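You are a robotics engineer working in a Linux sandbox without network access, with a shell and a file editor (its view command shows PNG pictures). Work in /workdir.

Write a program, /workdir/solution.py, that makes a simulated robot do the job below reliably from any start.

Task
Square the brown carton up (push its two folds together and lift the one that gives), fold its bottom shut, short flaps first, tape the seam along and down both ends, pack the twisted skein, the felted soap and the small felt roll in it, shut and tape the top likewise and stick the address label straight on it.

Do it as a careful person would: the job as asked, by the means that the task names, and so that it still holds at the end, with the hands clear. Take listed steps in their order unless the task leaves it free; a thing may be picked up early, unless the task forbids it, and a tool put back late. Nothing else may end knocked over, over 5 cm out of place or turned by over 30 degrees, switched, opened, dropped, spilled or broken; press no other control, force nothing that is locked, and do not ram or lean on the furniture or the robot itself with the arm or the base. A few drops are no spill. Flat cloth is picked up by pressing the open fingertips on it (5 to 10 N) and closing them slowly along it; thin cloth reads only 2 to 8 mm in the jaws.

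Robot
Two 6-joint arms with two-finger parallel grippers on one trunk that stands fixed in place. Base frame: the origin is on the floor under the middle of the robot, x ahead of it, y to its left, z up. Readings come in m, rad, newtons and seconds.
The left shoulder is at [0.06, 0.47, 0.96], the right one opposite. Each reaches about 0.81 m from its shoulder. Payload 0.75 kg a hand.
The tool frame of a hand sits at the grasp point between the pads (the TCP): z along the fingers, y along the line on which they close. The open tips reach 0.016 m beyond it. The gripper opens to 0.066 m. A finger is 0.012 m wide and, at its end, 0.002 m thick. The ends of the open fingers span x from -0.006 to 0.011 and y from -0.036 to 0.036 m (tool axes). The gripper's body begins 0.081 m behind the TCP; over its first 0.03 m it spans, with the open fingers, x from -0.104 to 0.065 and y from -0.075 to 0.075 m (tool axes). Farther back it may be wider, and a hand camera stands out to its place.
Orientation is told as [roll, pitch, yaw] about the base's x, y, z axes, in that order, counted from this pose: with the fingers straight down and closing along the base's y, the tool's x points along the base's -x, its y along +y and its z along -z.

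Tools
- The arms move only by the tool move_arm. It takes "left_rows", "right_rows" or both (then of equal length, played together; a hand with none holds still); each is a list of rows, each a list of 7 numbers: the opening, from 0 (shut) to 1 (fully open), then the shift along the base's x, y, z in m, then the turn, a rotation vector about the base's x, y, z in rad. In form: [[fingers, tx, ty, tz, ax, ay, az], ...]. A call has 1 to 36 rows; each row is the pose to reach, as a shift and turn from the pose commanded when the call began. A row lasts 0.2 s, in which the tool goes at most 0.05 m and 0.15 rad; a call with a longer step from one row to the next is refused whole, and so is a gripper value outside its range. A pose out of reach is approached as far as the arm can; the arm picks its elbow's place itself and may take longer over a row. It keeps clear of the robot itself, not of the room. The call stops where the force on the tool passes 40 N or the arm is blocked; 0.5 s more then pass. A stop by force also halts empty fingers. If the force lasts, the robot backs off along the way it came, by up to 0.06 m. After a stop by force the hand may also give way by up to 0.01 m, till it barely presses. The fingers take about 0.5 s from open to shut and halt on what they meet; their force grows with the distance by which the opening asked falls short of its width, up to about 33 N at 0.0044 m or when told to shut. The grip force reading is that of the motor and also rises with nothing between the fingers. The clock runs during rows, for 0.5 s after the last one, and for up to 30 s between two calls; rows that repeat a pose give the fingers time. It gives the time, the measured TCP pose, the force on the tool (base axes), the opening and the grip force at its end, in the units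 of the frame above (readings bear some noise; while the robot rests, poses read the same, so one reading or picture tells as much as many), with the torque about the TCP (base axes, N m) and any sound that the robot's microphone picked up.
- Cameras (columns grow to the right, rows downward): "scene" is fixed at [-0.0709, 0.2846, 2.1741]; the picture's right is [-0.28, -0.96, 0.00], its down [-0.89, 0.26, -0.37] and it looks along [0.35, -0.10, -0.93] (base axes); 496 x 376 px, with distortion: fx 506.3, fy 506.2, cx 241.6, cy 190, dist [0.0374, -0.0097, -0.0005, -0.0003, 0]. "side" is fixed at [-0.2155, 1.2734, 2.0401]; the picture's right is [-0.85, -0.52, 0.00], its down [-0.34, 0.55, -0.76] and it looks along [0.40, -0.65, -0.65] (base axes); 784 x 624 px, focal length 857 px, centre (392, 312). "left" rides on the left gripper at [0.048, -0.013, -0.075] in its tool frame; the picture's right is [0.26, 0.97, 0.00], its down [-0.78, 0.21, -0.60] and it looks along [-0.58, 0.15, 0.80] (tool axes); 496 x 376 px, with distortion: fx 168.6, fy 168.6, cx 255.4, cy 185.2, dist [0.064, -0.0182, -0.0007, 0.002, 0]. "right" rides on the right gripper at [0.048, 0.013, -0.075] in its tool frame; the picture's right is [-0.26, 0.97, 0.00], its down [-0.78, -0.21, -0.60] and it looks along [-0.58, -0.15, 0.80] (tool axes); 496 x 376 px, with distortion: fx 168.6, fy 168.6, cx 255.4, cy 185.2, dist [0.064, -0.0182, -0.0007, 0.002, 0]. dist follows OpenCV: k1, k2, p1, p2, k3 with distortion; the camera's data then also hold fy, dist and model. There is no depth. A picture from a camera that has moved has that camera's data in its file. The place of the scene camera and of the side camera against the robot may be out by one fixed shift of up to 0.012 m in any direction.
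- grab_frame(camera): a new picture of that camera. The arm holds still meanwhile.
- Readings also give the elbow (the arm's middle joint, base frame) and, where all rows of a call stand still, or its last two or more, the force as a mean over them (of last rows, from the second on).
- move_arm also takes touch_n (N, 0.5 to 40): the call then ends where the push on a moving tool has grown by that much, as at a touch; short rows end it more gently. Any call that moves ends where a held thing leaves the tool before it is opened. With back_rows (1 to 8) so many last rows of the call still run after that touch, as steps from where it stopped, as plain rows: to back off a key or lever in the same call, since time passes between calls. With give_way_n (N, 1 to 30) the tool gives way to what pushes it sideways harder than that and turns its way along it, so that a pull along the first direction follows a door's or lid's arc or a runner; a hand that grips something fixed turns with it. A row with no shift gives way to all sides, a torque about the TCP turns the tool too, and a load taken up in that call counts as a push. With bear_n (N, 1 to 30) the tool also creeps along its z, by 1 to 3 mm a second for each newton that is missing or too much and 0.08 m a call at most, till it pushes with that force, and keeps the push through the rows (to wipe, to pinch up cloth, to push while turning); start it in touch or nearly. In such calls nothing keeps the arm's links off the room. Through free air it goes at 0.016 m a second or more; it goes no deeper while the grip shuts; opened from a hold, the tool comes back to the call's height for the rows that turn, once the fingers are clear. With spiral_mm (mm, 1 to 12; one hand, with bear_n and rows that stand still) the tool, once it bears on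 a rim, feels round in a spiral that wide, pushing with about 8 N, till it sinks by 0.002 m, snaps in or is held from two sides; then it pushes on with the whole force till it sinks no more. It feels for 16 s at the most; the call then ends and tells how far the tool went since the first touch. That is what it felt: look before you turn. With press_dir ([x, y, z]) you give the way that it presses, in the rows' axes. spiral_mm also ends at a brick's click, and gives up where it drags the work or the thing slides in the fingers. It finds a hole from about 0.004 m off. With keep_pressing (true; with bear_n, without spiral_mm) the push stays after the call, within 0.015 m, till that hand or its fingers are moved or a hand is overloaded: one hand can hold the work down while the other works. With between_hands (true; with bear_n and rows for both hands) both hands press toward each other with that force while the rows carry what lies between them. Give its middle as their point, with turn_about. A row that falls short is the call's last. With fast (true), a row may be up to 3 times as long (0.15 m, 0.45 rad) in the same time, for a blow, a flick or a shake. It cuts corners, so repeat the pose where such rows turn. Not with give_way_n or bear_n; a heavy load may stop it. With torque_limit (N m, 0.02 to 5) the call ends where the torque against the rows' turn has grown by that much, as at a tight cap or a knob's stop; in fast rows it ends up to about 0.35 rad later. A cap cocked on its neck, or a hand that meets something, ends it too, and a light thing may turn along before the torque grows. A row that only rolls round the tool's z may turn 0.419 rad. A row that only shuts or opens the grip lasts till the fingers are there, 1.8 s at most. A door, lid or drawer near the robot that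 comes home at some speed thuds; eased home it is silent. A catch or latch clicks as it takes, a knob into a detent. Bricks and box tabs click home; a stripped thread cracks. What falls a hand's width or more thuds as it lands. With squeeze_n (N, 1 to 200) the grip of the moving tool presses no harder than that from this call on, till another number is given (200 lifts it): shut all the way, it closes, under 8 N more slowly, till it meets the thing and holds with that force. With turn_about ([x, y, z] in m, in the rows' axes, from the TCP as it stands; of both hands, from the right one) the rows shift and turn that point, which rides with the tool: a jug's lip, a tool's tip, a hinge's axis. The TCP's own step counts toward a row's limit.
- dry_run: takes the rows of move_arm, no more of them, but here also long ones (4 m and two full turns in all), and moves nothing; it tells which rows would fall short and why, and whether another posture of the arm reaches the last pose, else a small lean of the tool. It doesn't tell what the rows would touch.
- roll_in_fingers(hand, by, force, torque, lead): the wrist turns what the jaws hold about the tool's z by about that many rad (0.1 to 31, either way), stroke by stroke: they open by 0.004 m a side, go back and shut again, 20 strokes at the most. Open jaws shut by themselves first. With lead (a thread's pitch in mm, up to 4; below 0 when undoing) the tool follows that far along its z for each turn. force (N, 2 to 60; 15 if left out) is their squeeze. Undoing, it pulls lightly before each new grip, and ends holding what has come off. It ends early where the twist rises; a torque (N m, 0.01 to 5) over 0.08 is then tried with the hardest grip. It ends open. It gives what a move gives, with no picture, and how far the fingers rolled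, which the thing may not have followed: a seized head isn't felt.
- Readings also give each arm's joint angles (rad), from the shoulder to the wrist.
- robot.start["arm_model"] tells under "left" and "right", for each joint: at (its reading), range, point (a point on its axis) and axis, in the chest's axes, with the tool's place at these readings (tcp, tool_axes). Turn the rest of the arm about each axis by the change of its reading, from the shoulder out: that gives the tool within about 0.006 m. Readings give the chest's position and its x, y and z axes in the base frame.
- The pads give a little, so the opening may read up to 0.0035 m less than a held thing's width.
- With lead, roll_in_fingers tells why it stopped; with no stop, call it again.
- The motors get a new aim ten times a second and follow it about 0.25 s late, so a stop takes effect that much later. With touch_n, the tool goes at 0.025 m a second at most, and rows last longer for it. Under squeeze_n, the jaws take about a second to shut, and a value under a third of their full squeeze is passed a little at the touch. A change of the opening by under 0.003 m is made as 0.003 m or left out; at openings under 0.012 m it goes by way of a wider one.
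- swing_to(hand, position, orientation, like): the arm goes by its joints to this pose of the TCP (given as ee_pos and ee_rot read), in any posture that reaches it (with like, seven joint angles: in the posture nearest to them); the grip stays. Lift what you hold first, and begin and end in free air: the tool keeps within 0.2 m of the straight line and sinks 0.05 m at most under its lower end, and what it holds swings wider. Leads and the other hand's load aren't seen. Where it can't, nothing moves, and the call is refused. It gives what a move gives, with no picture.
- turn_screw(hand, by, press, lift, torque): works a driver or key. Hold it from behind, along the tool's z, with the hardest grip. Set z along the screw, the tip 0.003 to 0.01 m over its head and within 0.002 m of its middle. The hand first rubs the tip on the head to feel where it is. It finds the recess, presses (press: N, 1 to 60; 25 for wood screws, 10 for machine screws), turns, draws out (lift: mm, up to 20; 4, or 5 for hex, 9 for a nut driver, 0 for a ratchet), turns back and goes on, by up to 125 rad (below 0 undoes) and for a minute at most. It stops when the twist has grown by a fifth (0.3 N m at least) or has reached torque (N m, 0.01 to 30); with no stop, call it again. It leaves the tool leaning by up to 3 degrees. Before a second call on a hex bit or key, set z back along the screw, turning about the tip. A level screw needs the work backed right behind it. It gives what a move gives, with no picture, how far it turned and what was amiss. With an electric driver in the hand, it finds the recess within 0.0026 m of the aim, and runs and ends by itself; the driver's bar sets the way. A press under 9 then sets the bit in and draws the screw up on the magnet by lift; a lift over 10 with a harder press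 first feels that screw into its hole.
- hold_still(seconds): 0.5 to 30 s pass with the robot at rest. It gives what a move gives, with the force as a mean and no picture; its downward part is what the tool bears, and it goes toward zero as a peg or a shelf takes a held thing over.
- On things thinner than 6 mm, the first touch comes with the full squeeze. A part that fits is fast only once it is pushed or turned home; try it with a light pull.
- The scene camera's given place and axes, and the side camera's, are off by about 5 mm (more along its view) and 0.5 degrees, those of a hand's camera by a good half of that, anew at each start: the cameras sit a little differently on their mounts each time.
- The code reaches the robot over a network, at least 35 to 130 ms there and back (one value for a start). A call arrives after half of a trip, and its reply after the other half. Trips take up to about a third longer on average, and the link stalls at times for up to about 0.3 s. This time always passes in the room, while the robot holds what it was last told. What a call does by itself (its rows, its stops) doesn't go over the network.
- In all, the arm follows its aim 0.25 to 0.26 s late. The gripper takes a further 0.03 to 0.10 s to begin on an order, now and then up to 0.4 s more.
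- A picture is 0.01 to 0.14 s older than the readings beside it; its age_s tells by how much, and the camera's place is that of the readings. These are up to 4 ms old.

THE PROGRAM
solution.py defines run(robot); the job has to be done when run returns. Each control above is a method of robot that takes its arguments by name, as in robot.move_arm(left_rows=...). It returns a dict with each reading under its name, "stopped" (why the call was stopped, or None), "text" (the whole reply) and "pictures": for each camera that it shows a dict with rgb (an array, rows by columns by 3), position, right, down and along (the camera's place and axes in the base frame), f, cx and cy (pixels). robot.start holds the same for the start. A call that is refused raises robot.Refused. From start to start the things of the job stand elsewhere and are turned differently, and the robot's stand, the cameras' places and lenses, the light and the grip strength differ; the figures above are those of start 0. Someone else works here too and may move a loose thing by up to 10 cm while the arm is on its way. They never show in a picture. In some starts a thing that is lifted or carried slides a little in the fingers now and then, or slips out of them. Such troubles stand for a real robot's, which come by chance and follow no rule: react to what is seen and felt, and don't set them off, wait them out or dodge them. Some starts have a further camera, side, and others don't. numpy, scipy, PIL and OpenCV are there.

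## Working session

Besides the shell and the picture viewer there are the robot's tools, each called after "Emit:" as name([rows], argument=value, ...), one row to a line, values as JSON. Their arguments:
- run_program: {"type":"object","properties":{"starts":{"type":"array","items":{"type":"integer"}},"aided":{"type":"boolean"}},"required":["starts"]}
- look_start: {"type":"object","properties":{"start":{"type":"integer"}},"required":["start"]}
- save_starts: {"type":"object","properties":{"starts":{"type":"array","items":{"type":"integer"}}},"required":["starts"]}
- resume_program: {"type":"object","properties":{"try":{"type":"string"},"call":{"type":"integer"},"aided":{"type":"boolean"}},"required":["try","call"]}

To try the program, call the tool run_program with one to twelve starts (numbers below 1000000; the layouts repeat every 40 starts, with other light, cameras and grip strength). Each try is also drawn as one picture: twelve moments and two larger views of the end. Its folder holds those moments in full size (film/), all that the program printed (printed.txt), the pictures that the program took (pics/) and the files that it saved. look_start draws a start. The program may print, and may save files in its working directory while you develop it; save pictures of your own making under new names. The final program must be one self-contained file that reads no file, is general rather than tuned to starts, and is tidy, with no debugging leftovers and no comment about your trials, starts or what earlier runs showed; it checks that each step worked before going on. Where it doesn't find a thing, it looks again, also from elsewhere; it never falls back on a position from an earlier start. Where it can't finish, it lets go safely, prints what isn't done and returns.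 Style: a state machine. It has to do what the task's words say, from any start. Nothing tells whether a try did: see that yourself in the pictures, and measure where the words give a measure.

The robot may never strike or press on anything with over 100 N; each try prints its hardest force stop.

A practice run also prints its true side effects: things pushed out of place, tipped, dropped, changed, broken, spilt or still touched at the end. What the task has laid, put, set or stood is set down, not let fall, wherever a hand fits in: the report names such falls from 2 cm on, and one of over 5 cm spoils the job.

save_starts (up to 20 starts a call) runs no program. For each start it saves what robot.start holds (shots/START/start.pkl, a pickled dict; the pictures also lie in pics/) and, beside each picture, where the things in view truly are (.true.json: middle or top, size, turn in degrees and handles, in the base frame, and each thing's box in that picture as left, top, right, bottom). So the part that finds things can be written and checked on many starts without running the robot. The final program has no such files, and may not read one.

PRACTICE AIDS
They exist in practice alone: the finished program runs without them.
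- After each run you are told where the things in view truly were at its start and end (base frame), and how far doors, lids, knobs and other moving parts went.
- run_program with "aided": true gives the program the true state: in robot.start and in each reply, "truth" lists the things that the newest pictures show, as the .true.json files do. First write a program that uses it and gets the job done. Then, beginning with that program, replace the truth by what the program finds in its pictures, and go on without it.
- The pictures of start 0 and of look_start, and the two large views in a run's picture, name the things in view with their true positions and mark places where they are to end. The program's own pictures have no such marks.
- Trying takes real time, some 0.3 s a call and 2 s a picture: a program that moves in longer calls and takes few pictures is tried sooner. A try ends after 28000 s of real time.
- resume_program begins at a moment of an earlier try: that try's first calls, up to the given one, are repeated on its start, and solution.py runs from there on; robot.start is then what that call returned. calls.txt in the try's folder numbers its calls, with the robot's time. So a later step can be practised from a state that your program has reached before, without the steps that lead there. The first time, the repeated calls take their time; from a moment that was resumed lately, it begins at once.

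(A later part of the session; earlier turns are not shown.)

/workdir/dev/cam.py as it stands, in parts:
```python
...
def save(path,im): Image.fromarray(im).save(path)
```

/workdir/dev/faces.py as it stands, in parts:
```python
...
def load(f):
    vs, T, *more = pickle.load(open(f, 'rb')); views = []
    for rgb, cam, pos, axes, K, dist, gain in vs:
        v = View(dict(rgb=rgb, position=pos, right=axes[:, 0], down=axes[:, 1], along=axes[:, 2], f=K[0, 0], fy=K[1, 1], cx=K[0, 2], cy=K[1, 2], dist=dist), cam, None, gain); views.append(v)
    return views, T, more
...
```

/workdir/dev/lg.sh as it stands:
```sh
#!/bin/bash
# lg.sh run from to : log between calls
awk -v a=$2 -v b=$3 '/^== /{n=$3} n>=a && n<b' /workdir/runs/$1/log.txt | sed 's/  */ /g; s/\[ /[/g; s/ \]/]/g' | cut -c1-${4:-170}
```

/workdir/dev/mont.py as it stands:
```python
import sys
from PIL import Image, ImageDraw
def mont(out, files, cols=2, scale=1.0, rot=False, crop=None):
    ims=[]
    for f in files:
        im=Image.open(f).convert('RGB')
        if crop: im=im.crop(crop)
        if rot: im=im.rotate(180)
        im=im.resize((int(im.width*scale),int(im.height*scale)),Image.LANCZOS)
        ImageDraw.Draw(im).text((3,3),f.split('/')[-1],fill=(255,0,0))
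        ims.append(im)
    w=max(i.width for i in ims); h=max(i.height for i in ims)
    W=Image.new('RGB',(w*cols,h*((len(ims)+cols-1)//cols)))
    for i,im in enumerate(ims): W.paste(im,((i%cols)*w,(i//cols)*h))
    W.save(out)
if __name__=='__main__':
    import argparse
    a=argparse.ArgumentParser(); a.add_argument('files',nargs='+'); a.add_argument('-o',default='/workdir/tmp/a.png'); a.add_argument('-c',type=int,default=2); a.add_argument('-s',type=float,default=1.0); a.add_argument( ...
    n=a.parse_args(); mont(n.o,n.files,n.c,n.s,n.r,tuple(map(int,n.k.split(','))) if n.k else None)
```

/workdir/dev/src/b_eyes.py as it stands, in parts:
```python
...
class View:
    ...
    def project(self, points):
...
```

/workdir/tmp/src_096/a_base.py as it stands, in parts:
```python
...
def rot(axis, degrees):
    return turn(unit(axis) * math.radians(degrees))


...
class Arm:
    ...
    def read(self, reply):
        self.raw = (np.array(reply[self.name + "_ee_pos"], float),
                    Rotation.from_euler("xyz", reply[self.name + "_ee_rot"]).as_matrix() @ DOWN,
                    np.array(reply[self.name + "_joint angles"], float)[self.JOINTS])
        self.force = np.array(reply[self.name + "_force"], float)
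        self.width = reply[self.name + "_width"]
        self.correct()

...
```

Emit:
resume_program(try="098_start5", call=170, aided=true)

```text
start 5: the program ran to its end; ended at 478 s after 162 calls; force stops 0; side effects: none; picture: runs/099_start5/film.png
truly, at the start (base frame, m): brown carton middle [0.422, 0.247, 0.742], turned -72.0 degrees; twisted skein middle [0.352, 0.605, 0.758], turned 81.0 degrees; brown carton inside top [0.379, 0.233, 0.813], turned -72.0 degrees; felted soap middle [0.432, 0.432, 0.756], turned -76.0 degrees; small felt roll middle [0.483, 0.611, 0.759], turned 141.0 degrees; address label middle [0.499, -0.306, 0.815], turned -103.0 degrees; brown carton back bottom flap middle [0.383, 0.087, 0.751], turned to 0.0 degrees (shut 90.0, open 0.0); brown carton front bottom flap middle [0.34, 0.221, 0.742], turned to 0.0 degrees (shut 90.0, open 0.0); brown carton back wall middle [0.465, 0.114, 0.751], turned to 178.0 degrees (shut 90.0, open 0.0); brown carton left bottom flap middle [0.333, 0.255, 0.748], turned to 0.0 degrees (shut 90.0, open 0.0); brown carton left wall middle [0.411, 0.281, 0.748], turned to 2.0 degrees (shut 90.0, open 0.0); brown carton back top flap middle [0.547, 0.141, 0.751], turned to 0.0 degrees (shut 90.0, open 0.0); teal tape gun middle [0.539, -0.127, 0.769], turned 11.0 degrees; brown carton front top flap middle [0.504, 0.274, 0.742], turned to 0.0 degrees (shut 90.0, open 0.0); brown carton left top flap middle [0.489, 0.306, 0.748], turned to 0.0 degrees (shut 90.0, open 0.0); leaflet middle [0.638, 0.352, 0.887], turned -85.0 degrees
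truly, at the end (base frame, m): brown carton middle [0.33, -0.019, 0.861], turned -25.0 degrees; twisted skein middle [0.352, 0.605, 0.758], turned 81.0 degrees; brown carton inside top [0.361, 0.046, 0.906], turned -25.0 degrees; felted soap middle [0.432, 0.432, 0.756], turned -76.0 degrees; small felt roll middle [0.483, 0.611, 0.759], turned 141.0 degrees; address label middle [0.499, -0.306, 0.815], turned -103.0 degrees; brown carton front bottom flap middle [0.346, 0.013, 0.912], turned to 90.3 degrees (shut 90.0, open 0.0); brown carton left bottom flap middle [0.297, 0.076, 0.908], turned to 90.0 degrees (shut 90.0, open 0.0); brown carton back bottom flap middle [0.377, 0.078, 0.912], turned to 90.3 degrees (shut 90.0, open 0.0); brown carton back wall middle [0.392, 0.111, 0.861], turned to 90.0 degrees (shut 90.0, open 0.0); brown carton right bottom flap middle [0.425, 0.015, 0.905], turned to 95.0 degrees (shut 90.0, open 0.0); brown carton left wall middle [0.265, 0.092, 0.861], turned to 90.0 degrees (shut 90.0, open 0.0); brown carton right wall middle [0.458, 0.0, 0.861], turned to 90.0 degrees (shut 90.0, open 0.0); brown carton front top flap middle [0.331, -0.018, 0.775], turned to 1.3 degrees (shut 90.0, open 0.0); brown carton left top flap middle [0.265, 0.092, 0.779], turned to 0.0 degrees (shut 90.0, open 0.0); brown carton back top flap middle [0.391, 0.11, 0.775], turned to 1.8 degrees (shut 90.0, open 0.0)
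truly, parts that move: brown carton back bottom flap turns from 90 (shut) to 0 (open) degrees: 0 at the start, -1.1 to 90.4 on the way, 90.3 at the end; brown carton front bottom flap turns from 90 (shut) to 0 (open) degrees: 0 at the start, -5.6 to 90.7 on the way, 90.3 at the end; brown carton back wall turns from 90 (shut) to 0 (open) degrees: 178 at the start, 45 to 178 on the way, 90 at the end; brown carton left bottom flap turns from 90 (shut) to 0 (open) degrees: 0 at the start, -3.4 to 105.8 on the way, 90 at the end; brown carton left wall turns from 90 (shut) to 0 (open) degrees: 2 at the start, 2 to 135 on the way, 90 at the end; brown carton back top flap turns from 90 (shut) to 0 (open) degrees: 0 at the start, -1.4 to 2.8 on the way, 1.8 at the end; brown carton front top flap turns from 90 (shut) to 0 (open) degrees: 0 at the start, -1.8 to 7.2 on the way, 1.3 at the end; brown carton left top flap turns from 90 (shut) to 0 (open) degrees: 0 at the start, 0 to 0 on the way, 0 at the end
resumed 098_start5/state170.key fold_near 0.003
  fit 184 bottom up 0.339 0.045 -87 sh0 q0.51 ? ? ? ? 1s
  fit 277 bottom up 0.362 0.045 -25 sh-0 q0.65 1,-1,-0@90/95 1,-1,-0@87/90 -0,-1,-0@90/90 0,-1,-0@89/90 1s
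  fit 277 bottom up 0.361 0.052 -21 sh-1 q0.57 5,15,-0@90/95 -5,9,-0@90/90 -4,-2,-0@90/90 5,4,-0@92/90 1s
  fit 290 on end 0.373 0.060 -15 sh-1 q0.55 ? ? ? ? 1s
near@170 right@205 left@211 take_gun@218 right_gun@225 tape@226 put_gun@255 check_tape@260 tip_over@268 tip_over@290 -> tip_over
```

```bash
cd /workdir; dev/lg.sh 099_start5 170 300 | sed -n '/fold_near:/,$p' | head -24
```

```text
 [186 295s fold_near:1491] l [0.273 0.185 0.958] e[0 0 0] r0 F[0 -2 4] w0.0661
 W87.1 Wb92.9 bb-1.0 fb-5.4 ft-0.3 lb0.3 rb108.4 rt-0.5 c [0.327, -0.01, 0.861] -26 t90
 [187 297s fold_near:1492] l [0.301 0.173 0.957] e[1 1 -1] r0 F[-4 4 -1] w0.0661 r [0.347 -0.021 0.947] e[-5 4 0] r1 F[-6 -7 4] w0.0023
 W87.1 Wb92.9 bb-1.0 fb-5.3 ft-0.3 lb0.3 rb108.4 rt-0.5 c [0.326, -0.01, 0.861] -26 t90
 [188 298s fold_near:1492] l [0.309 0.165 0.955] e[0 -1 -2] r1 F[-5 6 0] w0.0661 r [0.347 -0.021 0.947] e[-5 4 0] r0 F[-5 -6 5] w0.0023
 W87.1 Wb92.9 bb-1.0 fb-4.8 ft-0.3 lb7.5 rb108.4 rt-0.5 c [0.327, -0.009, 0.861] -27 t89
 [189 300s fold_near:1492] l [0.316 0.161 0.951] e[-2 0 -3] r1 F[-7 6 0] w0.0658 r [0.349 -0.022 0.947] e[-3 3 0] r1 F[-5 -6 5] w0.0026
 W87.1 Wb92.9 bb-1.0 bt0.5 fb-4.0 ft-0.3 lb11.5 rb108.4 c [0.33, -0.009, 0.862] -29 t88
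 [190 301s fold_near:1492] l [0.324 0.156 0.946] e[-3 0 -3] r2 F[-7 7 2] w0.0658 r [0.354 -0.026 0.947] e[2 0 0] r2 F[-4 -7 4] w0.0026
 W87.0 Wb93.0 bb-1.0 bt0.5 fb-4.0 ft0.4 lb13.3 rb108.4 c [0.335, -0.012, 0.861] -31 t89
 [191 302s fold_near:1492] l [0.329 0.151 0.938] e[-5 -1 -4] r2 F[-8 8 2] w0.0658 r [0.358 -0.027 0.947] e[6 -1 0] r3 F[7 4 11] w0.0026
 W87.0 Wb93.0 bb-1.0 bt0.5 fb-4.3 ft0.8 lb16.6 rb108.3 c [0.339, -0.013, 0.861] -32 t89
 [192 304s fold_near:1492] l [0.336 0.147 0.931] e[-4 -2 -1] r1 F[-9 6 5] w0.0658 r [0.358 -0.026 0.947] e[6 -1 0] r3 F[3 2 7] w0.0026
 W87.0 Wb93.0 bb-1.0 bt0.5 fb-5.1 ft2.8 lb32.5 rb108.3 c [0.339, -0.013, 0.861] -32 t90
 [193 305s fold_near:1492] l [0.34 0.144 0.924] e[-4 -3 1] r0 F[-4 3 9] w0.0661 r [0.358 -0.026 0.947] e[6 -1 0] r3 F[1 0 8] w0.0026
 W87.1 Wb92.9 bb-1.0 bt0.5 fb-5.2 ft2.8 lb48.6 rb108.3 c [0.339, -0.013, 0.861] -32 t90
 [194 307s fold_near:1492] l [0.345 0.141 0.917] e[-1 -5 5] r1 F[-1 0 12] w0.0661 r [0.358 -0.026 0.947] e[6 -1 0] r3 F[-1 -1 5] w0.0026
 W87.1 Wb92.9 bb-1.0 bt0.5 fb-5.2 ft2.8 lb69.1 rb108.3 c [0.339, -0.013, 0.861] -32 t90
 [195 308s fold_near:1492] l [0.346 0.14 0.911] e[0 -6 10] r2 F[-4 2 20] w0.0658 r [0.358 -0.027 0.947] e[6 -1 0] r3 F[1 2 6] w0.0026
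 W87.1 Wb92.9 bb-1.0 bt0.2 fb-5.1 ft3.1 lb85.5 rb108.2 c [0.339, -0.014, 0.861] -32 t90
 [196 309s fold_near:1492] l [0.345 0.139 0.903] e[2 -2 2] r1 F[-1 4 4] w0.0557 r [0.358 -0.026 0.947] e[6 -1 0] r2 F[1 0 5] w0.0023
 W92.6 Wb87.4 bb-1.0 fb-5.6 ft6.1 lb102.9 rb95.3 c [0.338, -0.014, 0.861] -29 t90
 [197 310s fold_near:1492] l [0.344 0.137 0.901] e[3 0 0] r0 F[-1 3 3] w0.0458 r [0.358 -0.026 0.947] e[6 -1 0] r2 F[0 0 6] w0.0023
 W92.6 Wb87.4 bb-1.0 fb-5.6 ft6.5 lb105.1 rb95.3 c [0.338, -0.014, 0.861] -29 t90
```

```bash
cd /workdir; dev/lg.sh 098_start2 381 429 150 | grep -v choose; dev/lg.sh 098_start4 346 430 | grep -E "fit|spot" | cut -c1-120
```

```text
== stow 381
 [382 625s travel:508] l [0.354 0.007 0.956] e[-2 3 1] r0 F[0 -2 2] w0.0369
 fit 385 upright 0.358 0.039 9 sh2 q0.82 1,4,-0@4/-0 0,4,-0@-39/-37 0,3,-0@-1/0 2,3,-0@-40/-38 1s
 [386 628s stow:1784] l [0.358 0.006 0.825] e[2 1 -4] r1 F[6 -10 -3] w0.0369
 [387 630s stow:1785] l [0.339 0. 0.787] e[0 -1 4] r1 F[2 -2 2] w0.0369
 [388 630s lower:404] l [0.339 -0. 0.779] e[0 -2 3] r0 F[1 -1 3] w0.0369
 [389 631s lower:404] l [0.339 -0. 0.773] e[1 -2 4] r1 F[0 -1 2] w0.0369
 [390 632s lower:404] l [0.339 -0. 0.766] e[1 -2 4] r0 F[1 -2 2] w0.0369
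 [391 633s lower:404] l [0.34 -0. 0.758] e[1 -2 3] r1 F[0 -1 3] w0.0369
 [392 634s jaws:379] l [0.339 -0.001 0.759] e[1 -2 4] r1 F[1 -2 3] w0.047
 [393 638s stow:1788] l [0.356 0.003 0.951] e[0 -2 -4] r0 F[0 0 -5] w0.0469
== pick 393
 [394 645s travel:508] l [0.347 0.035 0.94] e[-1 -2 -2] r1 F[2 -6 -2] w0.0659
 [396 652s travel:508] l [0.41 0.369 0.852] e[1 -1 2] r0 F[7 -2 -2] w0.0659
 spot soap [0.409 0.37 -36.151] 0.91 err [-1. 1.] -0
 [399 654s pick:1762] l [0.409 0.37 0.791] e[1 0 1] r0 F[1 -1 3] w0.0659
 [400 655s pick:1764] l [0.409 0.37 0.749] e[0 0 2] r0 F[2 1 2] w0.0659
 [401 657s jaws:379] l [0.409 0.369 0.748] e[0 -1 1] r0 F[3 0 12] w0.0532
 [402 659s pick:1772] l [0.407 0.372 0.847] e[-2 2 -3] r0 F[1 1 -5] w0.0532
== stow 402
 [403 664s travel:508] l [0.345 0.066 0.956] e[-1 -1 1] r0 F[0 -1 2] w0.0532
 fit 406 upright 0.358 0.039 9 sh2 q0.80 0,4,-0@3/-0 1,4,-0@-39/-37 1,3,-0@-0/0 1,3,-0@-40/-38 1s
 [407 666s stow:1784] l [0.346 0.067 0.83] e[0 0 0] r0 F[-4 10 -1] w0.0532
 [408 668s stow:1785] l [0.328 0.063 0.791] e[0 -1 1] r0 F[1 -1 1] w0.0532
 [409 669s lower:404] l [0.328 0.063 0.782] e[-1 0 -1] r0 F[0 -1 2] w0.0532
 [410 670s lower:404] l [0.328 0.064 0.775] e[-1 0 -1] r0 F[0 0 2] w0.0532
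 [411 670s lower:404] l [0.329 0.064 0.768] e[0 0 -1] r0 F[1 -2 2] w0.0532
 [412 671s lower:404] l [0.329 0.064 0.761] e[0 0 -1] r0 F[0 -1 2] w0.0532
 [413 672s lower:404] l [0.329 0.064 0.758] e[1 0 3] r0 F[-1 1 6] w0.0532
 [414 674s jaws:379] l [0.329 0.064 0.759] e[1 0 4] r0 F[-3 3 1] w0.0631
 [415 678s stow:1788] l [0.347 0.066 0.952] e[1 -1 -2] r0 F[0 1 -4] w0.0633
== pick 415
 [416 685s travel:508] l [0.347 0.038 0.944] e[0 0 2] r1 F[-4 7 -1] w0.066
 [418 688s travel:508] l [0.494 0.368 0.848] e[0 0 -3] r1 F[10 -2 -2] w0.059
 spot roll [0.494 0.366 -92.772] 0.89 err [-2. 1.] 1
 [421 690s pick:1762] l [0.493 0.365 0.792] e[0 -1 2] r0 F[1 0 3] w0.059
 [422 691s settle:390] l [0.493 0.366 0.788] e[0 0 -2] r0 F[0 0 2] w0.059
 [423 692s pick:1764] l [0.494 0.366 0.746] e[0 0 -1] r0 F[2 0 3] w0.059
 [424 694s jaws:379] l [0.494 0.366 0.746] e[1 0 -1] r0 F[3 -1 4] w0.0357
 [425 696s pick:1772] l [0.491 0.368 0.843] e[-2 3 -7] r1 F[-1 0 -5] w0.0357
== stow 425
 [426 702s travel:508] l [0.352 0.032 0.952] e[0 1 -3] r0 F[4 -10 1] w0.0357
 fit 429 upright 0.366 0.064 16 sh4 q0.60 -24,-8,-0@3/-0 -28,-10,-0@-39/-36 -25,-10,-0@-1/-0 -21,-8,-0@-38/-38 1s
 fit 429 upright 0.391 0.076 16 sh1 q0.85 1,4,-0@2/-0 0,2,-0@-39/-36 0,0,-0@-1/-0 1,2,-0@-39/-38 1s
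 TROUBLE the carton has been moved
 fit 350 upright 0.352 0.040 7 sh3 q0.86 2,-1,-0@2/0 1,-0,-0@-42/-38 1,1,-0@-1/1 2,-1,-0@-41/-40 1s
 spot soap [0.365 0.467 -17.549] 0.94 err [3. -1.] 0
 fit 372 upright 0.352 0.041 8 sh3 q0.78 2,1,-0@1/0 1,1,-0@-39/-38 1,1,-0@-1/1 1,1,-0@-41/-40 1s
 spot roll [0.537 0.409 -83.505] 0.92 err [3. 0.] -1
 fit 394 upright 0.338 0.024 11 sh7 q0.50 12,28,-0@4/0 0,13,-0@-37/-32 15,3,-0@1/1 27,19,-0@-42/-39 1s
 fit 394 upright 0.327 0.009 5 sh1 q0.79 2,2,-0@1/0 3,1,-0@-33/-32 2,-1,-0@-0/1 2,1,-0@-41/-39 1s
 fit 406 upright 0.326 0.009 5 sh2 q0.88 2,1,-0@1/0 2,1,-0@-33/-32 2,-1,-0@88/1 1,1,-0@-39/-39 2s
 spot roll [0.538 0.409 -83.232] 0.92 err [3. 0.] 1
 fit 420 upright 0.319 -0.002 1 sh2 q0.77 2,2,-0@2/0 3,1,-0@-34/-32 2,-0,-0@87/1 2,0,-0@-41/-39 1s
```

```bash
cd /workdir; python3 - <<'E'
import pickle,glob
for s in (2,4):
  for f in sorted(glob.glob(f'runs/098_start{s}/spot*.pkl'))[-4:]:
    T=pickle.load(open(f,'rb'))[1]; c=T.get('brown carton'); print(f[-11:], c and (c['centre'],c['yaw'],c['n']))
E
dev/lg.sh 098_start4 190 199 150; dev/lg.sh 098_start4 231 260 130 | grep -vE "held|choose" | head -24
```

```text
spot647.pkl ([0.365, -0.056, 0.792], 155.0, 647)
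spot673.pkl ([0.365, -0.057, 0.792], 155.0, 673)
spot676.pkl ([0.365, -0.057, 0.792], 155.0, 676)
spot686.pkl ([0.365, -0.057, 0.792], 155.0, 686)
spot342.pkl ([0.363, -0.03, 0.792], -172.0, 342)
spot364.pkl ([0.364, -0.03, 0.792], -172.0, 364)
spot386.pkl ([0.363, -0.024, 0.792], -172.0, 386)
spot411.pkl ([0.333, -0.063, 0.792], -176.0, 411)
== right_gun 190
 held 28 roller [0.169 0.032 0.09] q0.77
== tape 191
 choose right [] [0.7 0.5 0.9 0.6 0.8 -0.7] 0.38
 [193 311s travel:508] r [0.53 0.004 1.149] e[-1 -2 1] r0 F[-10 -8 -9] w0.0218
 held 53 roller [0.12 0.034 0.153] q0.81
 [195 316s roll_tape:1617] r [0.528 0.009 1.007] e[3 2 -26] r2 F[25 22 -1] w0.0218
 REACH roll_tape:1617 right short 0.053 to [0.52 -0.001 1.045] q [0.73 0.76 0.58 0.24 1.2 -0.45]
 held 54 roller [0.118 0.034 0.154] q0.77
 STOP 197 in row 4 (right hand): the force on the tool passed its limit at 40 N (the reading
 TROUBLE stopped in row 4 (right hand): the force on the tool passed its limit at 40 N (the readings are from after the stop); the commanded pose is n
 [197 317s roll_tape:1617] r [0.517 0.016 0.986] e[0 0 0] r0 F[-11 -9 -7] w0.0218
 ^ raised in roll_tape:1617
== recover 197
 STOP 198 in row 7 (right hand): the force on the tool passed its limit at 40 N (the reading
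 TROUBLE stopped in row 7 (right hand): the force on the tool passed its limit at 40 N (the readings are from after the stop); the commanded pose is n
 [198 319s free_hands:1104] r [0.507 0.006 0.993] e[0 0 0] r0 F[-8 -8 -7] w0.0218
 REACH free_hands:1104 right short 0.033 to [0.504 -0.001 1.007] q [0.75 0.92 0.35 0.2 1.44 -0.36]
 ^ raised in free_hands:1104
== recover 198
 STOP 199 in row 4 (right hand): the force on the tool passed its limit at 40 N (the reading
 TROUBLE stopped in row 4 (right hand): the force on the tool passed its limit at 40 N (the readings are from after the stop); the commanded pose is n
 [199 321s free_hands:1104] r [0.502 -0.002 0.951] e[0 0 0] r0 F[-12 -10 -8] w0.0218
 REACH free_hands:1104 right short 0.042 to [0.5 -0.008 0.966] q [0.75 0.93 0.45 0.2 1.43 -0.37]
 ^ raised in free_hands:1104
== tape 231
 [232 394s travel:508] r [0.534 0.012 1.154] e[-3 0 1] r1 F[-11 -7 -9] w0.0218
 [234 398s roll_tape:1617] r [0.531 0.015 1.032] e[0 1 -6] r1 F[5 3 -2] w0.0218
 [236 400s roll_tape:1617] r [0.488 0.037 1.026] e[-10 10 -8] r4 F[14 6 -5] w0.0218
 [238 403s roll_tape:1617] r [0.467 0.043 1.083] e[-10 8 -11] r5 F[10 4 -5] w0.0218
 [240 407s roll_tape:1617] r [0.406 0.063 1.11] e[0 0 -3] r1 F[7 8 1] w0.0218
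 heard rip
 [242 409s roll_tape:1617] r [0.385 0.071 1.106] e[5 -3 -3] r3 F[2 1 0] w0.0218
 [244 410s roll_tape:1617] r [0.37 0.078 1.112] e[6 -3 -2] r2 F[1 -1 0] w0.0218
 heard rip
 rips2
 [245 413s tape:1647] r [0.401 0.065 1.265] e[1 -1 -1] r1 F[-6 -11 -13] w0.0218
 heard snap
== right_gun 245
== tape 246
 [247 415s travel:508] r [0.54 0.009 1.156] e[3 -3 4] r0 F[-3 -2 -3] w0.0218
 [249 420s roll_tape:1617] r [0.531 0.016 1.036] e[0 2 -3] r0 F[2 1 -2] w0.0218
 [251 422s roll_tape:1617] r [0.49 0.037 1.025] e[-9 10 -9] r4 F[14 6 -6] w0.0218
 [253 425s roll_tape:1617] r [0.466 0.044 1.086] e[-12 9 -10] r5 F[12 6 -6] w0.0218
 heard rip
 [255 428s roll_tape:1617] r [0.402 0.064 1.11] e[-4 0 -3] r1 F[6 8 1] w0.0218
 heard rip
 [257 430s roll_tape:1617] r [0.382 0.071 1.106] e[1 -3 -5] r3 F[2 5 3] w0.0218
 [259 431s roll_tape:1617] r [0.367 0.078 1.112] e[3 -3 -2] r2 F[-2 -5 0] w0.0218
```

```bash
cd /workdir; python3 - <<'E'
import pickle,glob
for f in ['runs/098_start2/spot398.pkl','runs/098_start2/spot420.pkl']:
    T=pickle.load(open(f,'rb'))[1]; c=T.get('brown carton'); print(f[-11:], c and (c['centre'],c['yaw'],c['n']), [T.get(k,{}).get('centre') for k in ('twisted skein','felted soap')])
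E
dev/lg.sh 099_start5 268 290 190;  dev/lg.sh 098_start6 384 457 130 | grep -vE "choose" | tail -52
```

```text
spot398.pkl ([0.371, -0.034, 0.792], -171.0, 398) [[0.335, 0.0, 0.766], [0.41, 0.369, 0.756]]
spot420.pkl ([0.412, 0.005, 0.792], -165.0, 420) [[0.401, 0.071, 0.766], [0.375, 0.113, 0.762]]
== tip_over 268
 choose left [45.0, 7.0] [0.2 0.6 1.9 -1.7 -1.6 -0.1] 0.85
 [269 439s travel:503] l [0.299 0.202 1.019] e[-1 1 -4] r1 F[-3 4 -1] w0.0461
 [270 flip left] None
 [271 444s travel:508] l [0.373 0.18 0.92] e[0 1 0] r0 F[-6 1 2] w0.0461
 choose right [30.0, 7.0] [1.2 0.3 2.5 0.2 -1.1 -0.6] 1.01
 [272 449s travel:503] r [0.409 -0.213 1.259] e[-1 0 3] r0 F[4 1 4] w0.0467
 [273 flip right] None
 [274 453s travel:508] r [0.263 -0.042 0.921] e[0 0 0] r0 F[0 1 2] w0.0467
 fit 277 bottom up 0.362 0.045 -25 sh-0 q0.65 1,-1,-0@90/95 1,-1,-0@87/90 -0,-1,-0@90/90 0,-1,-0@89/90 1s
 fit 277 bottom up 0.361 0.052 -21 sh-1 q0.57 5,15,-0@90/95 -5,9,-0@90/90 -4,-2,-0@90/90 5,4,-0@92/90 1s
 FAR right hand row 2 (row 2: the arm would meet the robot's body; short by 0.006 m and 0.0 rad)
 [278 455s tip_over:1691] l [0.361 0.157 0.871] e[-1 1 1] r0 F[-4 2 2] w0.0461 r [0.271 -0.023 0.876] e[-3 -3 6] r0 F[-2 -3 4] w0.0467
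 FAR right hand row 1 (row 1: the arm would meet the robot's body; short by 0.01 m and 0.0 rad)
 [279 456s tip_over:1694] l [0.358 0.15 0.87] e[8 16 -1] r0 F[3 -1 -2] w0.0461 r [0.272 -0.022 0.876] e[-14 -24 6] r0 F[-2 -3 4] w0.0467
 [280 461s tip_over:1694] l [0.382 0.141 0.911] e[11 17 -3] r4 F[0 0 2] w0.0461 r [0.338 -0.038 0.917] e[-34 -14 2] r3 F[-6 -2 4] w0.0467
 [281 464s tip_over:1694] l [0.397 0.185 0.889] e[25 31 -6] r4 F[6 -2 -5] w0.0461 r [0.356 -0.082 0.895] e[-16 -28 -1] r1 F[5 3 -6] w0.0467
 [282 465s tip_over:1694] l [0.397 0.205 0.959] e[25 32 -6] r4 F[6 -1 -3] w0.0461 r [0.356 -0.103 0.965] e[-16 -29 -1] r1 F[5 3 -4] w0.0467
 [283 469s travel:503] l [0.561 0.292 1.014] e[26 31 -6] r3 F[5 -1 -3] w0.0661
 [284 flip left] None
 [285 474s travel:503] r [0.485 -0.137 1.019] e[-16 -28 0] r1 F[1 -1 -3] w0.0655
 [286 flip right] None
 [287 478s travel:508] l [0.312 0.236 1.018] e[-1 1 1] r0 F[4 -3 -1] w0.0661 r [0.312 -0.134 1.017] e[-2 0 0] r0 F[0 0 -4] w0.0655
 fit 290 on end 0.373 0.060 -15 sh-1 q0.55 ? ? ? ? 1s
 fit 290 bottom up 0.363 0.046 -26 sh1 q0.77 2,-1,-0@86/95 2,-0,-0@79/90 2,1,-0@90/90 2,-0,-0@80/90 1s
 [409 638s roll_tape:1617] r [0.198 0.122 1.019] e[9 -1 0] r4 F[-3 2 -1] w0.0219
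 held 35 roller [0.158 0.04 0.111] q0.78
 [411 639s roll_tape:1617] r [0.199 0.122 0.995] e[9 -1 0] r5 F[-2 -6 -3] w0.0223
 heard rip
 rips1
 [412 642s tape:1647] r [0.194 0.119 1.17] e[-3 -1 -1] r2 F[1 -11 -9] w0.0221
 heard snap
 [413 644s tape:1650] l [0.484 0.093 0.966] e[2 2 -3] r0 F[-2 0 -2] w0.0658
== put_gun 413
 held 34 roller [0.16 0.042 0.107] q0.77
 [415 650s travel:508] r [0.484 -0.261 0.878] e[-3 1 -6] r1 F[8 4 -8] w0.0217
 [416 654s put_back:1090] r [0.485 -0.262 0.758] e[-2 0 1] r1 F[-3 -2 1] w0.0217
 [417 655s jaws:379] r [0.484 -0.262 0.757] e[-3 0 0] r0 F[-3 -1 2] w0.066
 [418 656s put_back:1093] r [0.486 -0.261 0.885] e[-2 1 0] r0 F[1 0 -4] w0.066
== check_tape 418
 [419 663s travel:508] l [0.361 0.174 1.028] e[1 2 -1] r1 F[6 -3 1] w0.0658 r [0.361 -0.198 1.032] e[0 0 3] r1 F[2 1 -3] w0.066
 fit 422 bottom up 0.418 -0.011 -30 sh1 q0.78 -1,-5,-0@86/100 0,-4,-0@74/90 1,-1,-0@88/90 -1,-3,-0@58/90 1s
 [423 668s travel:508] l [0.3 0.159 1.005] e[0 0 0] r0 F[4 -3 1] w0.0658 r [0.515 -0.193 1.005] e[0 0 0] r1 F[-11 -2 -3] w0.066
 tape [0.54 0.53 0.48 0.46 0.49 0.49 0.5 0.22 -0.04 0.71 0.66]
== fold_left 426
 [427 671s travel:508] l [0.353 0.023 0.975] e[0 1 0] r0 F[-2 5 -1] w0.0658
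 [428 674s fold_left:1539] l [0.345 0.019 0.913] e[-10 -4 -1] r1 F[-4 1 24] w0.0531
 [429 676s fold_left:1540] r [0.485 -0.245 1.082] e[0 0 -3] r0 F[12 2 4] w0.066
 [430 680s travel:508] r [0.368 -0.197 1.029] e[0 -1 0] r0 F[6 2 2] w0.066
 fit 433 bottom up 0.406 -0.032 -29 sh-1 q0.60 -12,-23,-0@90/100 -11,-23,-0@90/90 -13,-23,-0@90/90 -15,-21,-0@89/90 1s
 [434 684s travel:508] r [0.283 -0.145 1.031] e[0 1 1] r1 F[3 5 1] w0.066
 fit 437 bottom up 0.406 -0.033 -27 sh-1 q0.61 -11,-21,-0@90/100 -13,-23,-0@89/90 -14,-26,-0@90/90 -13,-23,-0@89/90 1s
 [438 690s travel:508] r [0.45 -0.199 1.028] e[-1 0 -1] r0 F[-7 -2 -2] w0.066
 fit 441 bottom up 0.408 -0.034 -27 sh0 q0.62 -9,-21,-0@90/100 -13,-22,-0@87/90 -13,-27,-0@90/90 -10,-25,-0@88/90 1s
 tips [-80. 18. -1.]
== take_gun 441
 [442 696s travel:508] r [0.49 -0.262 0.884] e[0 1 -1] r0 F[7 3 -2] w0.066
 spot gun [0.53 -0.241 6.167] 0.78 err [-8. 3.] -1
 [445 698s take_gun:1562] r [0.489 -0.263 0.796] e[-1 0 1] r0 F[-1 0 2] w0.066
 [446 699s take_gun:1563] r [0.489 -0.262 0.755] e[-1 1 0] r1 F[-2 0 2] w0.066
 [447 701s jaws:379] r [0.49 -0.262 0.754] e[1 1 -1] r0 F[-1 -1 4] w0.0217
 [448 704s take_gun:1569] r [0.49 -0.264 0.882] e[0 -1 -4] r1 F[2 2 -9] w0.0217
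== right_gun 448
 held 54 roller [0.115 0.033 0.156] q0.82
 [450 711s travel:508] r [0.467 -0.208 1.113] e[-1 2 0] r1 F[-8 -2 -8] w0.0217
 STOP 451 in row 7 (right hand): the held thing left the tool; the commanded pose is now the
 TROUBLE stopped in row 7 (right hand): the held thing left the tool; the commanded pose is now the measured one
 [451 713s right_gun:1586] r [0.476 -0.197 1.058] e[0 0 0] r0 F[-2 0 -1] w0.0
 heard thud
 ^ raised in right_gun:1586
== recover 451
 [452 715s jaws:379] r [0.475 -0.197 1.058] e[0 0 0] r0 F[0 0 0] w0.0658
 [453 716s let_go:1393] r [0.476 -0.22 1.098] e[2 1 -12] r1 F[2 2 -3] w0.0658
 [454 716s free_hands:1104] r [0.476 -0.22 1.099] e[1 1 -10] r1 F[1 0 -3] w0.0658
 [455 719s jaws:379] l [0.352 0.012 0.929] e[-3 -11 14] r2 F[1 -3 -4] w0.066
 [456 720s let_go:1393] l [0.335 0.017 0.998] e[-3 -16 29] r4 F[1 0 -4] w0.066
 [457 722s free_hands:1104] l [0.335 0.015 1.089] e[-2 -18 31] r4 F[0 -1 -3] w0.066
```

```bash
cd /workdir; dev/lg.sh 098_start6 358 398 130 | grep -vE "choose" | sed -n '8,46p'; grep -n "tape \[" runs/09[89]*/log.txt | cut -c1-120; sed -n '/^279/p;/^ *279/p' runs/099_start5/calls.txt | cut -c1-300
```

```text
== right_gun 365
 held 54 roller [0.118 0.033 0.155] q0.82
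 [367 568s travel:508] r [0.467 -0.19 1.112] e[1 -1 -2] r0 F[-8 -2 -7] w0.0217
 [368 573s right_gun:1586] r [0.475 -0.175 1.122] e[1 -1 -4] r1 F[1 1 -8] w0.0217
 held 32 roller [0.163 0.033 0.104] q0.78
== tape 369
 [370 576s travel:508] r [0.578 -0.09 1.151] e[0 0 2] r0 F[-11 -4 -9] w0.0217
 held 33 roller [0.161 0.033 0.107] q0.78
 [372 581s roll_tape:1617] r [0.573 -0.085 1.029] e[2 0 -5] r1 F[4 0 -2] w0.0217
 held 32 roller [0.163 0.034 0.103] q0.78
 [374 583s roll_tape:1617] r [0.533 -0.059 1.023] e[-8 11 -7] r3 F[13 3 -4] w0.0217
 held 32 roller [0.163 0.031 0.104] q0.77
 [376 586s roll_tape:1617] r [0.513 -0.049 1.085] e[-9 10 -7] r4 F[13 4 -4] w0.0217
 held 31 roller [0.165 0.031 0.102] q0.76
 [378 590s roll_tape:1617] r [0.454 -0.023 1.109] e[-1 -1 -1] r0 F[7 7 1] w0.0217
 held 33 roller [0.162 0.031 0.105] q0.76
 [380 591s roll_tape:1617] r [0.435 -0.013 1.106] e[4 -4 -1] r2 F[2 0 1] w0.0217
 heard rip
 held 33 roller [0.162 0.031 0.106] q0.77
 [382 593s roll_tape:1617] r [0.418 -0.002 1.112] e[3 -2 0] r1 F[-1 -3 -2] w0.0217
 heard rip
 rips2
 [383 595s tape:1647] r [0.441 -0.011 1.264] e[2 2 1] r1 F[-7 -7 -12] w0.0217
 heard snap
== right_gun 383
 held 33 roller [0.162 0.032 0.105] q0.77
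== tape 384
 [385 598s travel:508] r [0.582 -0.09 1.151] e[5 -1 2] r0 F[0 0 -1] w0.0217
 held 32 roller [0.163 0.034 0.104] q0.78
 [387 602s roll_tape:1617] r [0.573 -0.084 1.034] e[1 2 -2] r0 F[2 0 -2] w0.0217
 held 31 roller [0.166 0.034 0.1] q0.78
 [389 605s roll_tape:1617] r [0.533 -0.059 1.025] e[-8 11 -7] r3 F[12 4 -6] w0.0217
 held 31 roller [0.166 0.032 0.1] q0.74
 [391 607s roll_tape:1617] r [0.512 -0.048 1.084] e[-10 10 -9] r4 F[11 4 -5] w0.0217
 held 31 roller [0.165 0.03 0.101] q0.77
 [393 611s roll_tape:1617] r [0.454 -0.021 1.109] e[-1 1 -1] r1 F[7 6 2] w0.0217
 heard rip, rip
 held 33 roller [0.163 0.03 0.106] q0.77
 [395 612s roll_tape:1617] r [0.432 -0.01 1.106] e[1 -2 -2] r2 F[3 1 1] w0.0217
runs/098_start2/log.txt:330:  tape [0.54 0.54 0.51 0.48 0.45 0.44 0.39 0.6  0.6  0.67 0.72]
runs/098_start2/log.txt:657:  tape [0.52 0.55 0.51 0.49 0.45 0.46 0.42 0.5  0.5  0.65 0.66]
runs/098_start4/log.txt:322:  tape [0.64 0.63 0.63 0.61 0.59 0.58 0.58 0.7  0.68 0.69 0.42]
runs/098_start5/log.txt:429:  tape [0.58 0.59 0.54 0.53 0.53 0.53 0.54 0.65 0.6  0.7  0.71]
runs/098_start6/log.txt:423:  tape [ 0.54  0.53  0.48  0.46  0.49  0.49  0.5   0.22 -0.04  0.71  0.66]
runs/099_start5/log.txt:129:  tape [0.62 0.59 0.55 0.54 0.52 0.53 0.53 0.57 0.59 0.7  0.72]
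279 380.9 s move_arm
279 380.9 s move_arm
```

```bash
cd /workdir; python3 dev/faces.py runs/098_start[2456]/tape*.pkl runs/099_start5/tape*.pkl; python3 -c "
from PIL import Image
im=Image.open('tmp/a.png'); im.crop((0,0,840,im.height)).save('tmp/a.png')"
```

```text
(no output)
```

View /workdir/tmp/a.png

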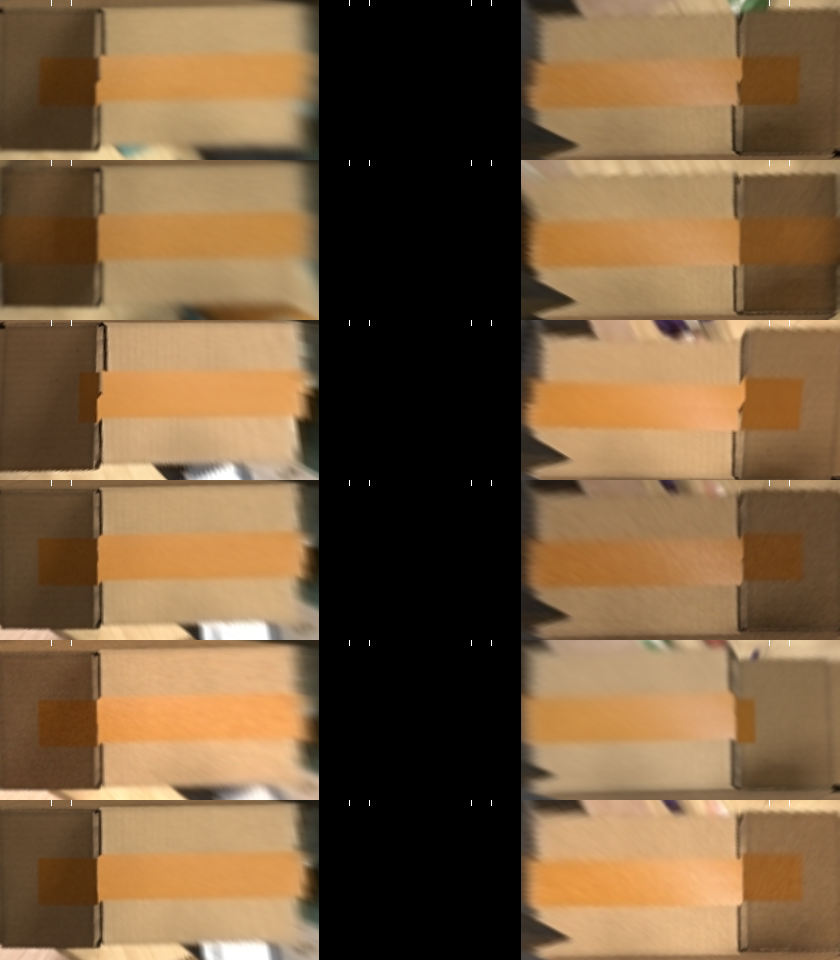

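```bash
cd /workdir; dev/lg.sh 098_start4 246 275 130 | tail -15;  dev/lg.sh 098_start5 393 422 130 | tail -12; grep -h "fit 220\|fit 284" runs/098_start4/log.txt; grep -h "fit 385\|fit 431" runs/098_start5/log.txt; python3 dev/mont.py -s 3 -c 2 -k 110,140,240,300 runs/096_start1/pics/$(ls runs/096_start1/pics | grep scene.png | head -1) -o tmp/b.png >/dev/null 2>&1; ls runs/098_start4/pics | grep -E "^(29[0-9]|30[0-9]|2[5-8][0-9]).*png" | tr '\n' ' '
```

```text
 [267 448s roll_tape:1617] r [0.195 0.15 1.074] e[5 1 -9] r4 F[2 -8 1] w0.0218
 heard rip, rip, rip
 held 26 roller [0.176 0.031 0.085] q0.76
 [269 452s roll_tape:1617] r [0.111 0.183 1.038] e[-1 3 -1] r2 F[0 1 -1] w0.0218
 heard rip, rip
 rips7
 held 25 roller [0.177 0.034 0.082] q0.76
 [271 455s roll_tape:1617] r [0.135 0.172 1.02] e[12 -3 -1] r5 F[-4 2 -1] w0.0221
 heard rip
 held 25 roller [0.175 0.045 0.082] q0.76
 [273 456s roll_tape:1617] r [0.137 0.172 0.995] e[14 -2 -2] r5 F[-3 1 -1] w0.0231
 rips1
 [274 459s tape:1647] r [0.137 0.17 1.159] e[0 1 -12] r2 F[1 -3 -8] w0.0231
 heard snap
 [275 462s tape:1650] l [0.416 0.175 0.968] e[-1 -2 -1] r1 F[1 -1 -4] w0.066
 [416 663s roll_tape:1617] r [0.127 0.176 1.038] e[0 2 0] r2 F[0 2 -2] w0.0217
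 heard rip, rip
 rips7
 held 31 roller [0.165 0.033 0.1] q0.78
 [418 665s roll_tape:1617] r [0.148 0.166 1.02] e[10 -2 2] r4 F[-4 2 -1] w0.0217
 heard rip
 held 32 roller [0.163 0.04 0.101] q0.78
 [420 667s roll_tape:1617] r [0.148 0.166 0.995] e[11 -2 0] r5 F[-3 1 -2] w0.022
 rips1
 [421 670s tape:1647] r [0.149 0.161 1.171] e[1 -1 -1] r1 F[2 -14 -10] w0.022
 heard snap
 [422 672s tape:1650] l [0.431 0.153 0.965] e[1 1 -5] r1 F[1 0 -4] w0.0661
  fit 220 bottom up 0.360 0.064 -22 sh-5 q0.85 4,2,-0@90/94 3,-0,-0@94/90 1,-3,-0@90/90 2,0,-0@91/90 1s
  fit 284 bottom up 0.359 0.063 -23 sh-3 q0.80 3,1,-0@90/94 3,0,-0@81/90 2,-1,-0@90/90 2,0,-0@81/90 1s
  fit 385 bottom up 0.364 0.044 -26 sh-1 q0.80 2,-0,-0@90/100 3,0,-0@94/90 1,-0,-0@90/90 1,0,-0@91/90 1s
  fit 431 bottom up 0.366 0.048 -26 sh0 q0.78 1,-2,-0@89/100 2,-0,-0@75/90 2,2,-0@91/90 1,0,-0@58/90 1s
253_right.png 257_right.png 259_right.png 261_right.png 263_right.png 265_right.png 267_right.png 269_right.png 273_right.png 275_right.png 277_right.png 279_right.png 281_right.png 283_right.png 285_right.png 292_right.png 294_right.png 296_right.png 298_right.png 300_right.png 305_right.png 
```

```bash
cd /workdir; cat > tmp/t.py <<'E'
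exec(open('/workdir/dev/faces.py').read().split('if __name__')[0])
ims = []
for f, k in (('runs/097_start0/tape381.pkl', 2), ('runs/098_start5/spot388.pkl', 0), ('runs/098_start5/tape435.pkl', 2), ('runs/098_start4/fit284.pkl', 2)):
    views, T, more = load(f); t = T['teal tape gun']; v = views[k]
    x = np.arange(-0.17, 0.19, 0.0006); y = np.arange(0.08, -0.09, -0.0006)
    P = np.stack(np.broadcast_arrays(x[None], y[:, None], 0.024), -1) @ rot(Z, t['yaw']).T + t['centre']
    px = v.project(P).astype(np.float32); im = cv2.remap(v.rgb, px[..., 0], px[..., 1], cv2.INTER_CUBIC)
    for a in np.arange(-0.15, 0.19, 0.05):
        for b in (-0.05, 0, 0.05): cv2.circle(im, (int((a + 0.17) / 0.0006), int((0.08 - b) / 0.0006)), 1, (255, 0, 0), -1)
    ims.append(im)
print(t)
Image.fromarray(np.vstack([np.hstack(ims[:2]), np.hstack(ims[2:])])).save('tmp/a.png')
E
python3 tmp/t.py
```

```text
Traceback (most recent call last):
  File "/workdir/tmp/t.py", line 4, in <module>
    views, T, more = load(f); t = T['teal tape gun']; v = views[k]
                                  ~^^^^^^^^^^^^^^^^^
KeyError: 'teal tape gun'
```

View /workdir/tmp/a.png

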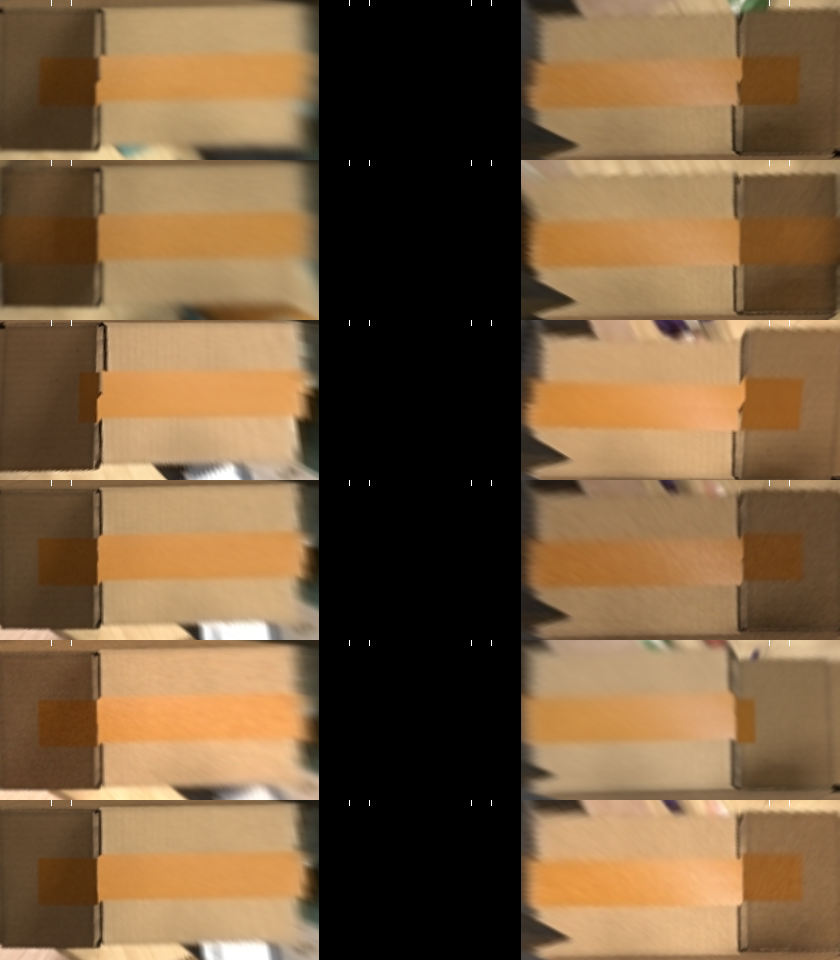

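```bash
cd /workdir; sed -i "s|^for f, k in .*|for f, k in [(f, k) for f in [f for f in sorted(glob.glob('runs/098_start[25]/spot*.pkl')) if load(f)[2][0] == 'gun'][1:3] for k in (0, 1)]:|" tmp/t.py; python3 tmp/t.py
```

```text
{'name': 'teal tape gun', 'centre': [0.539, -0.127, 0.769], 'size': [0.307, 0.125, 0.058], 'yaw': 11.0, 'tilt': 0, 'foot_top_z': [0.74, 0.798], 'handles': [[0.45, -0.161, 0.769]], 'n': 388}
```

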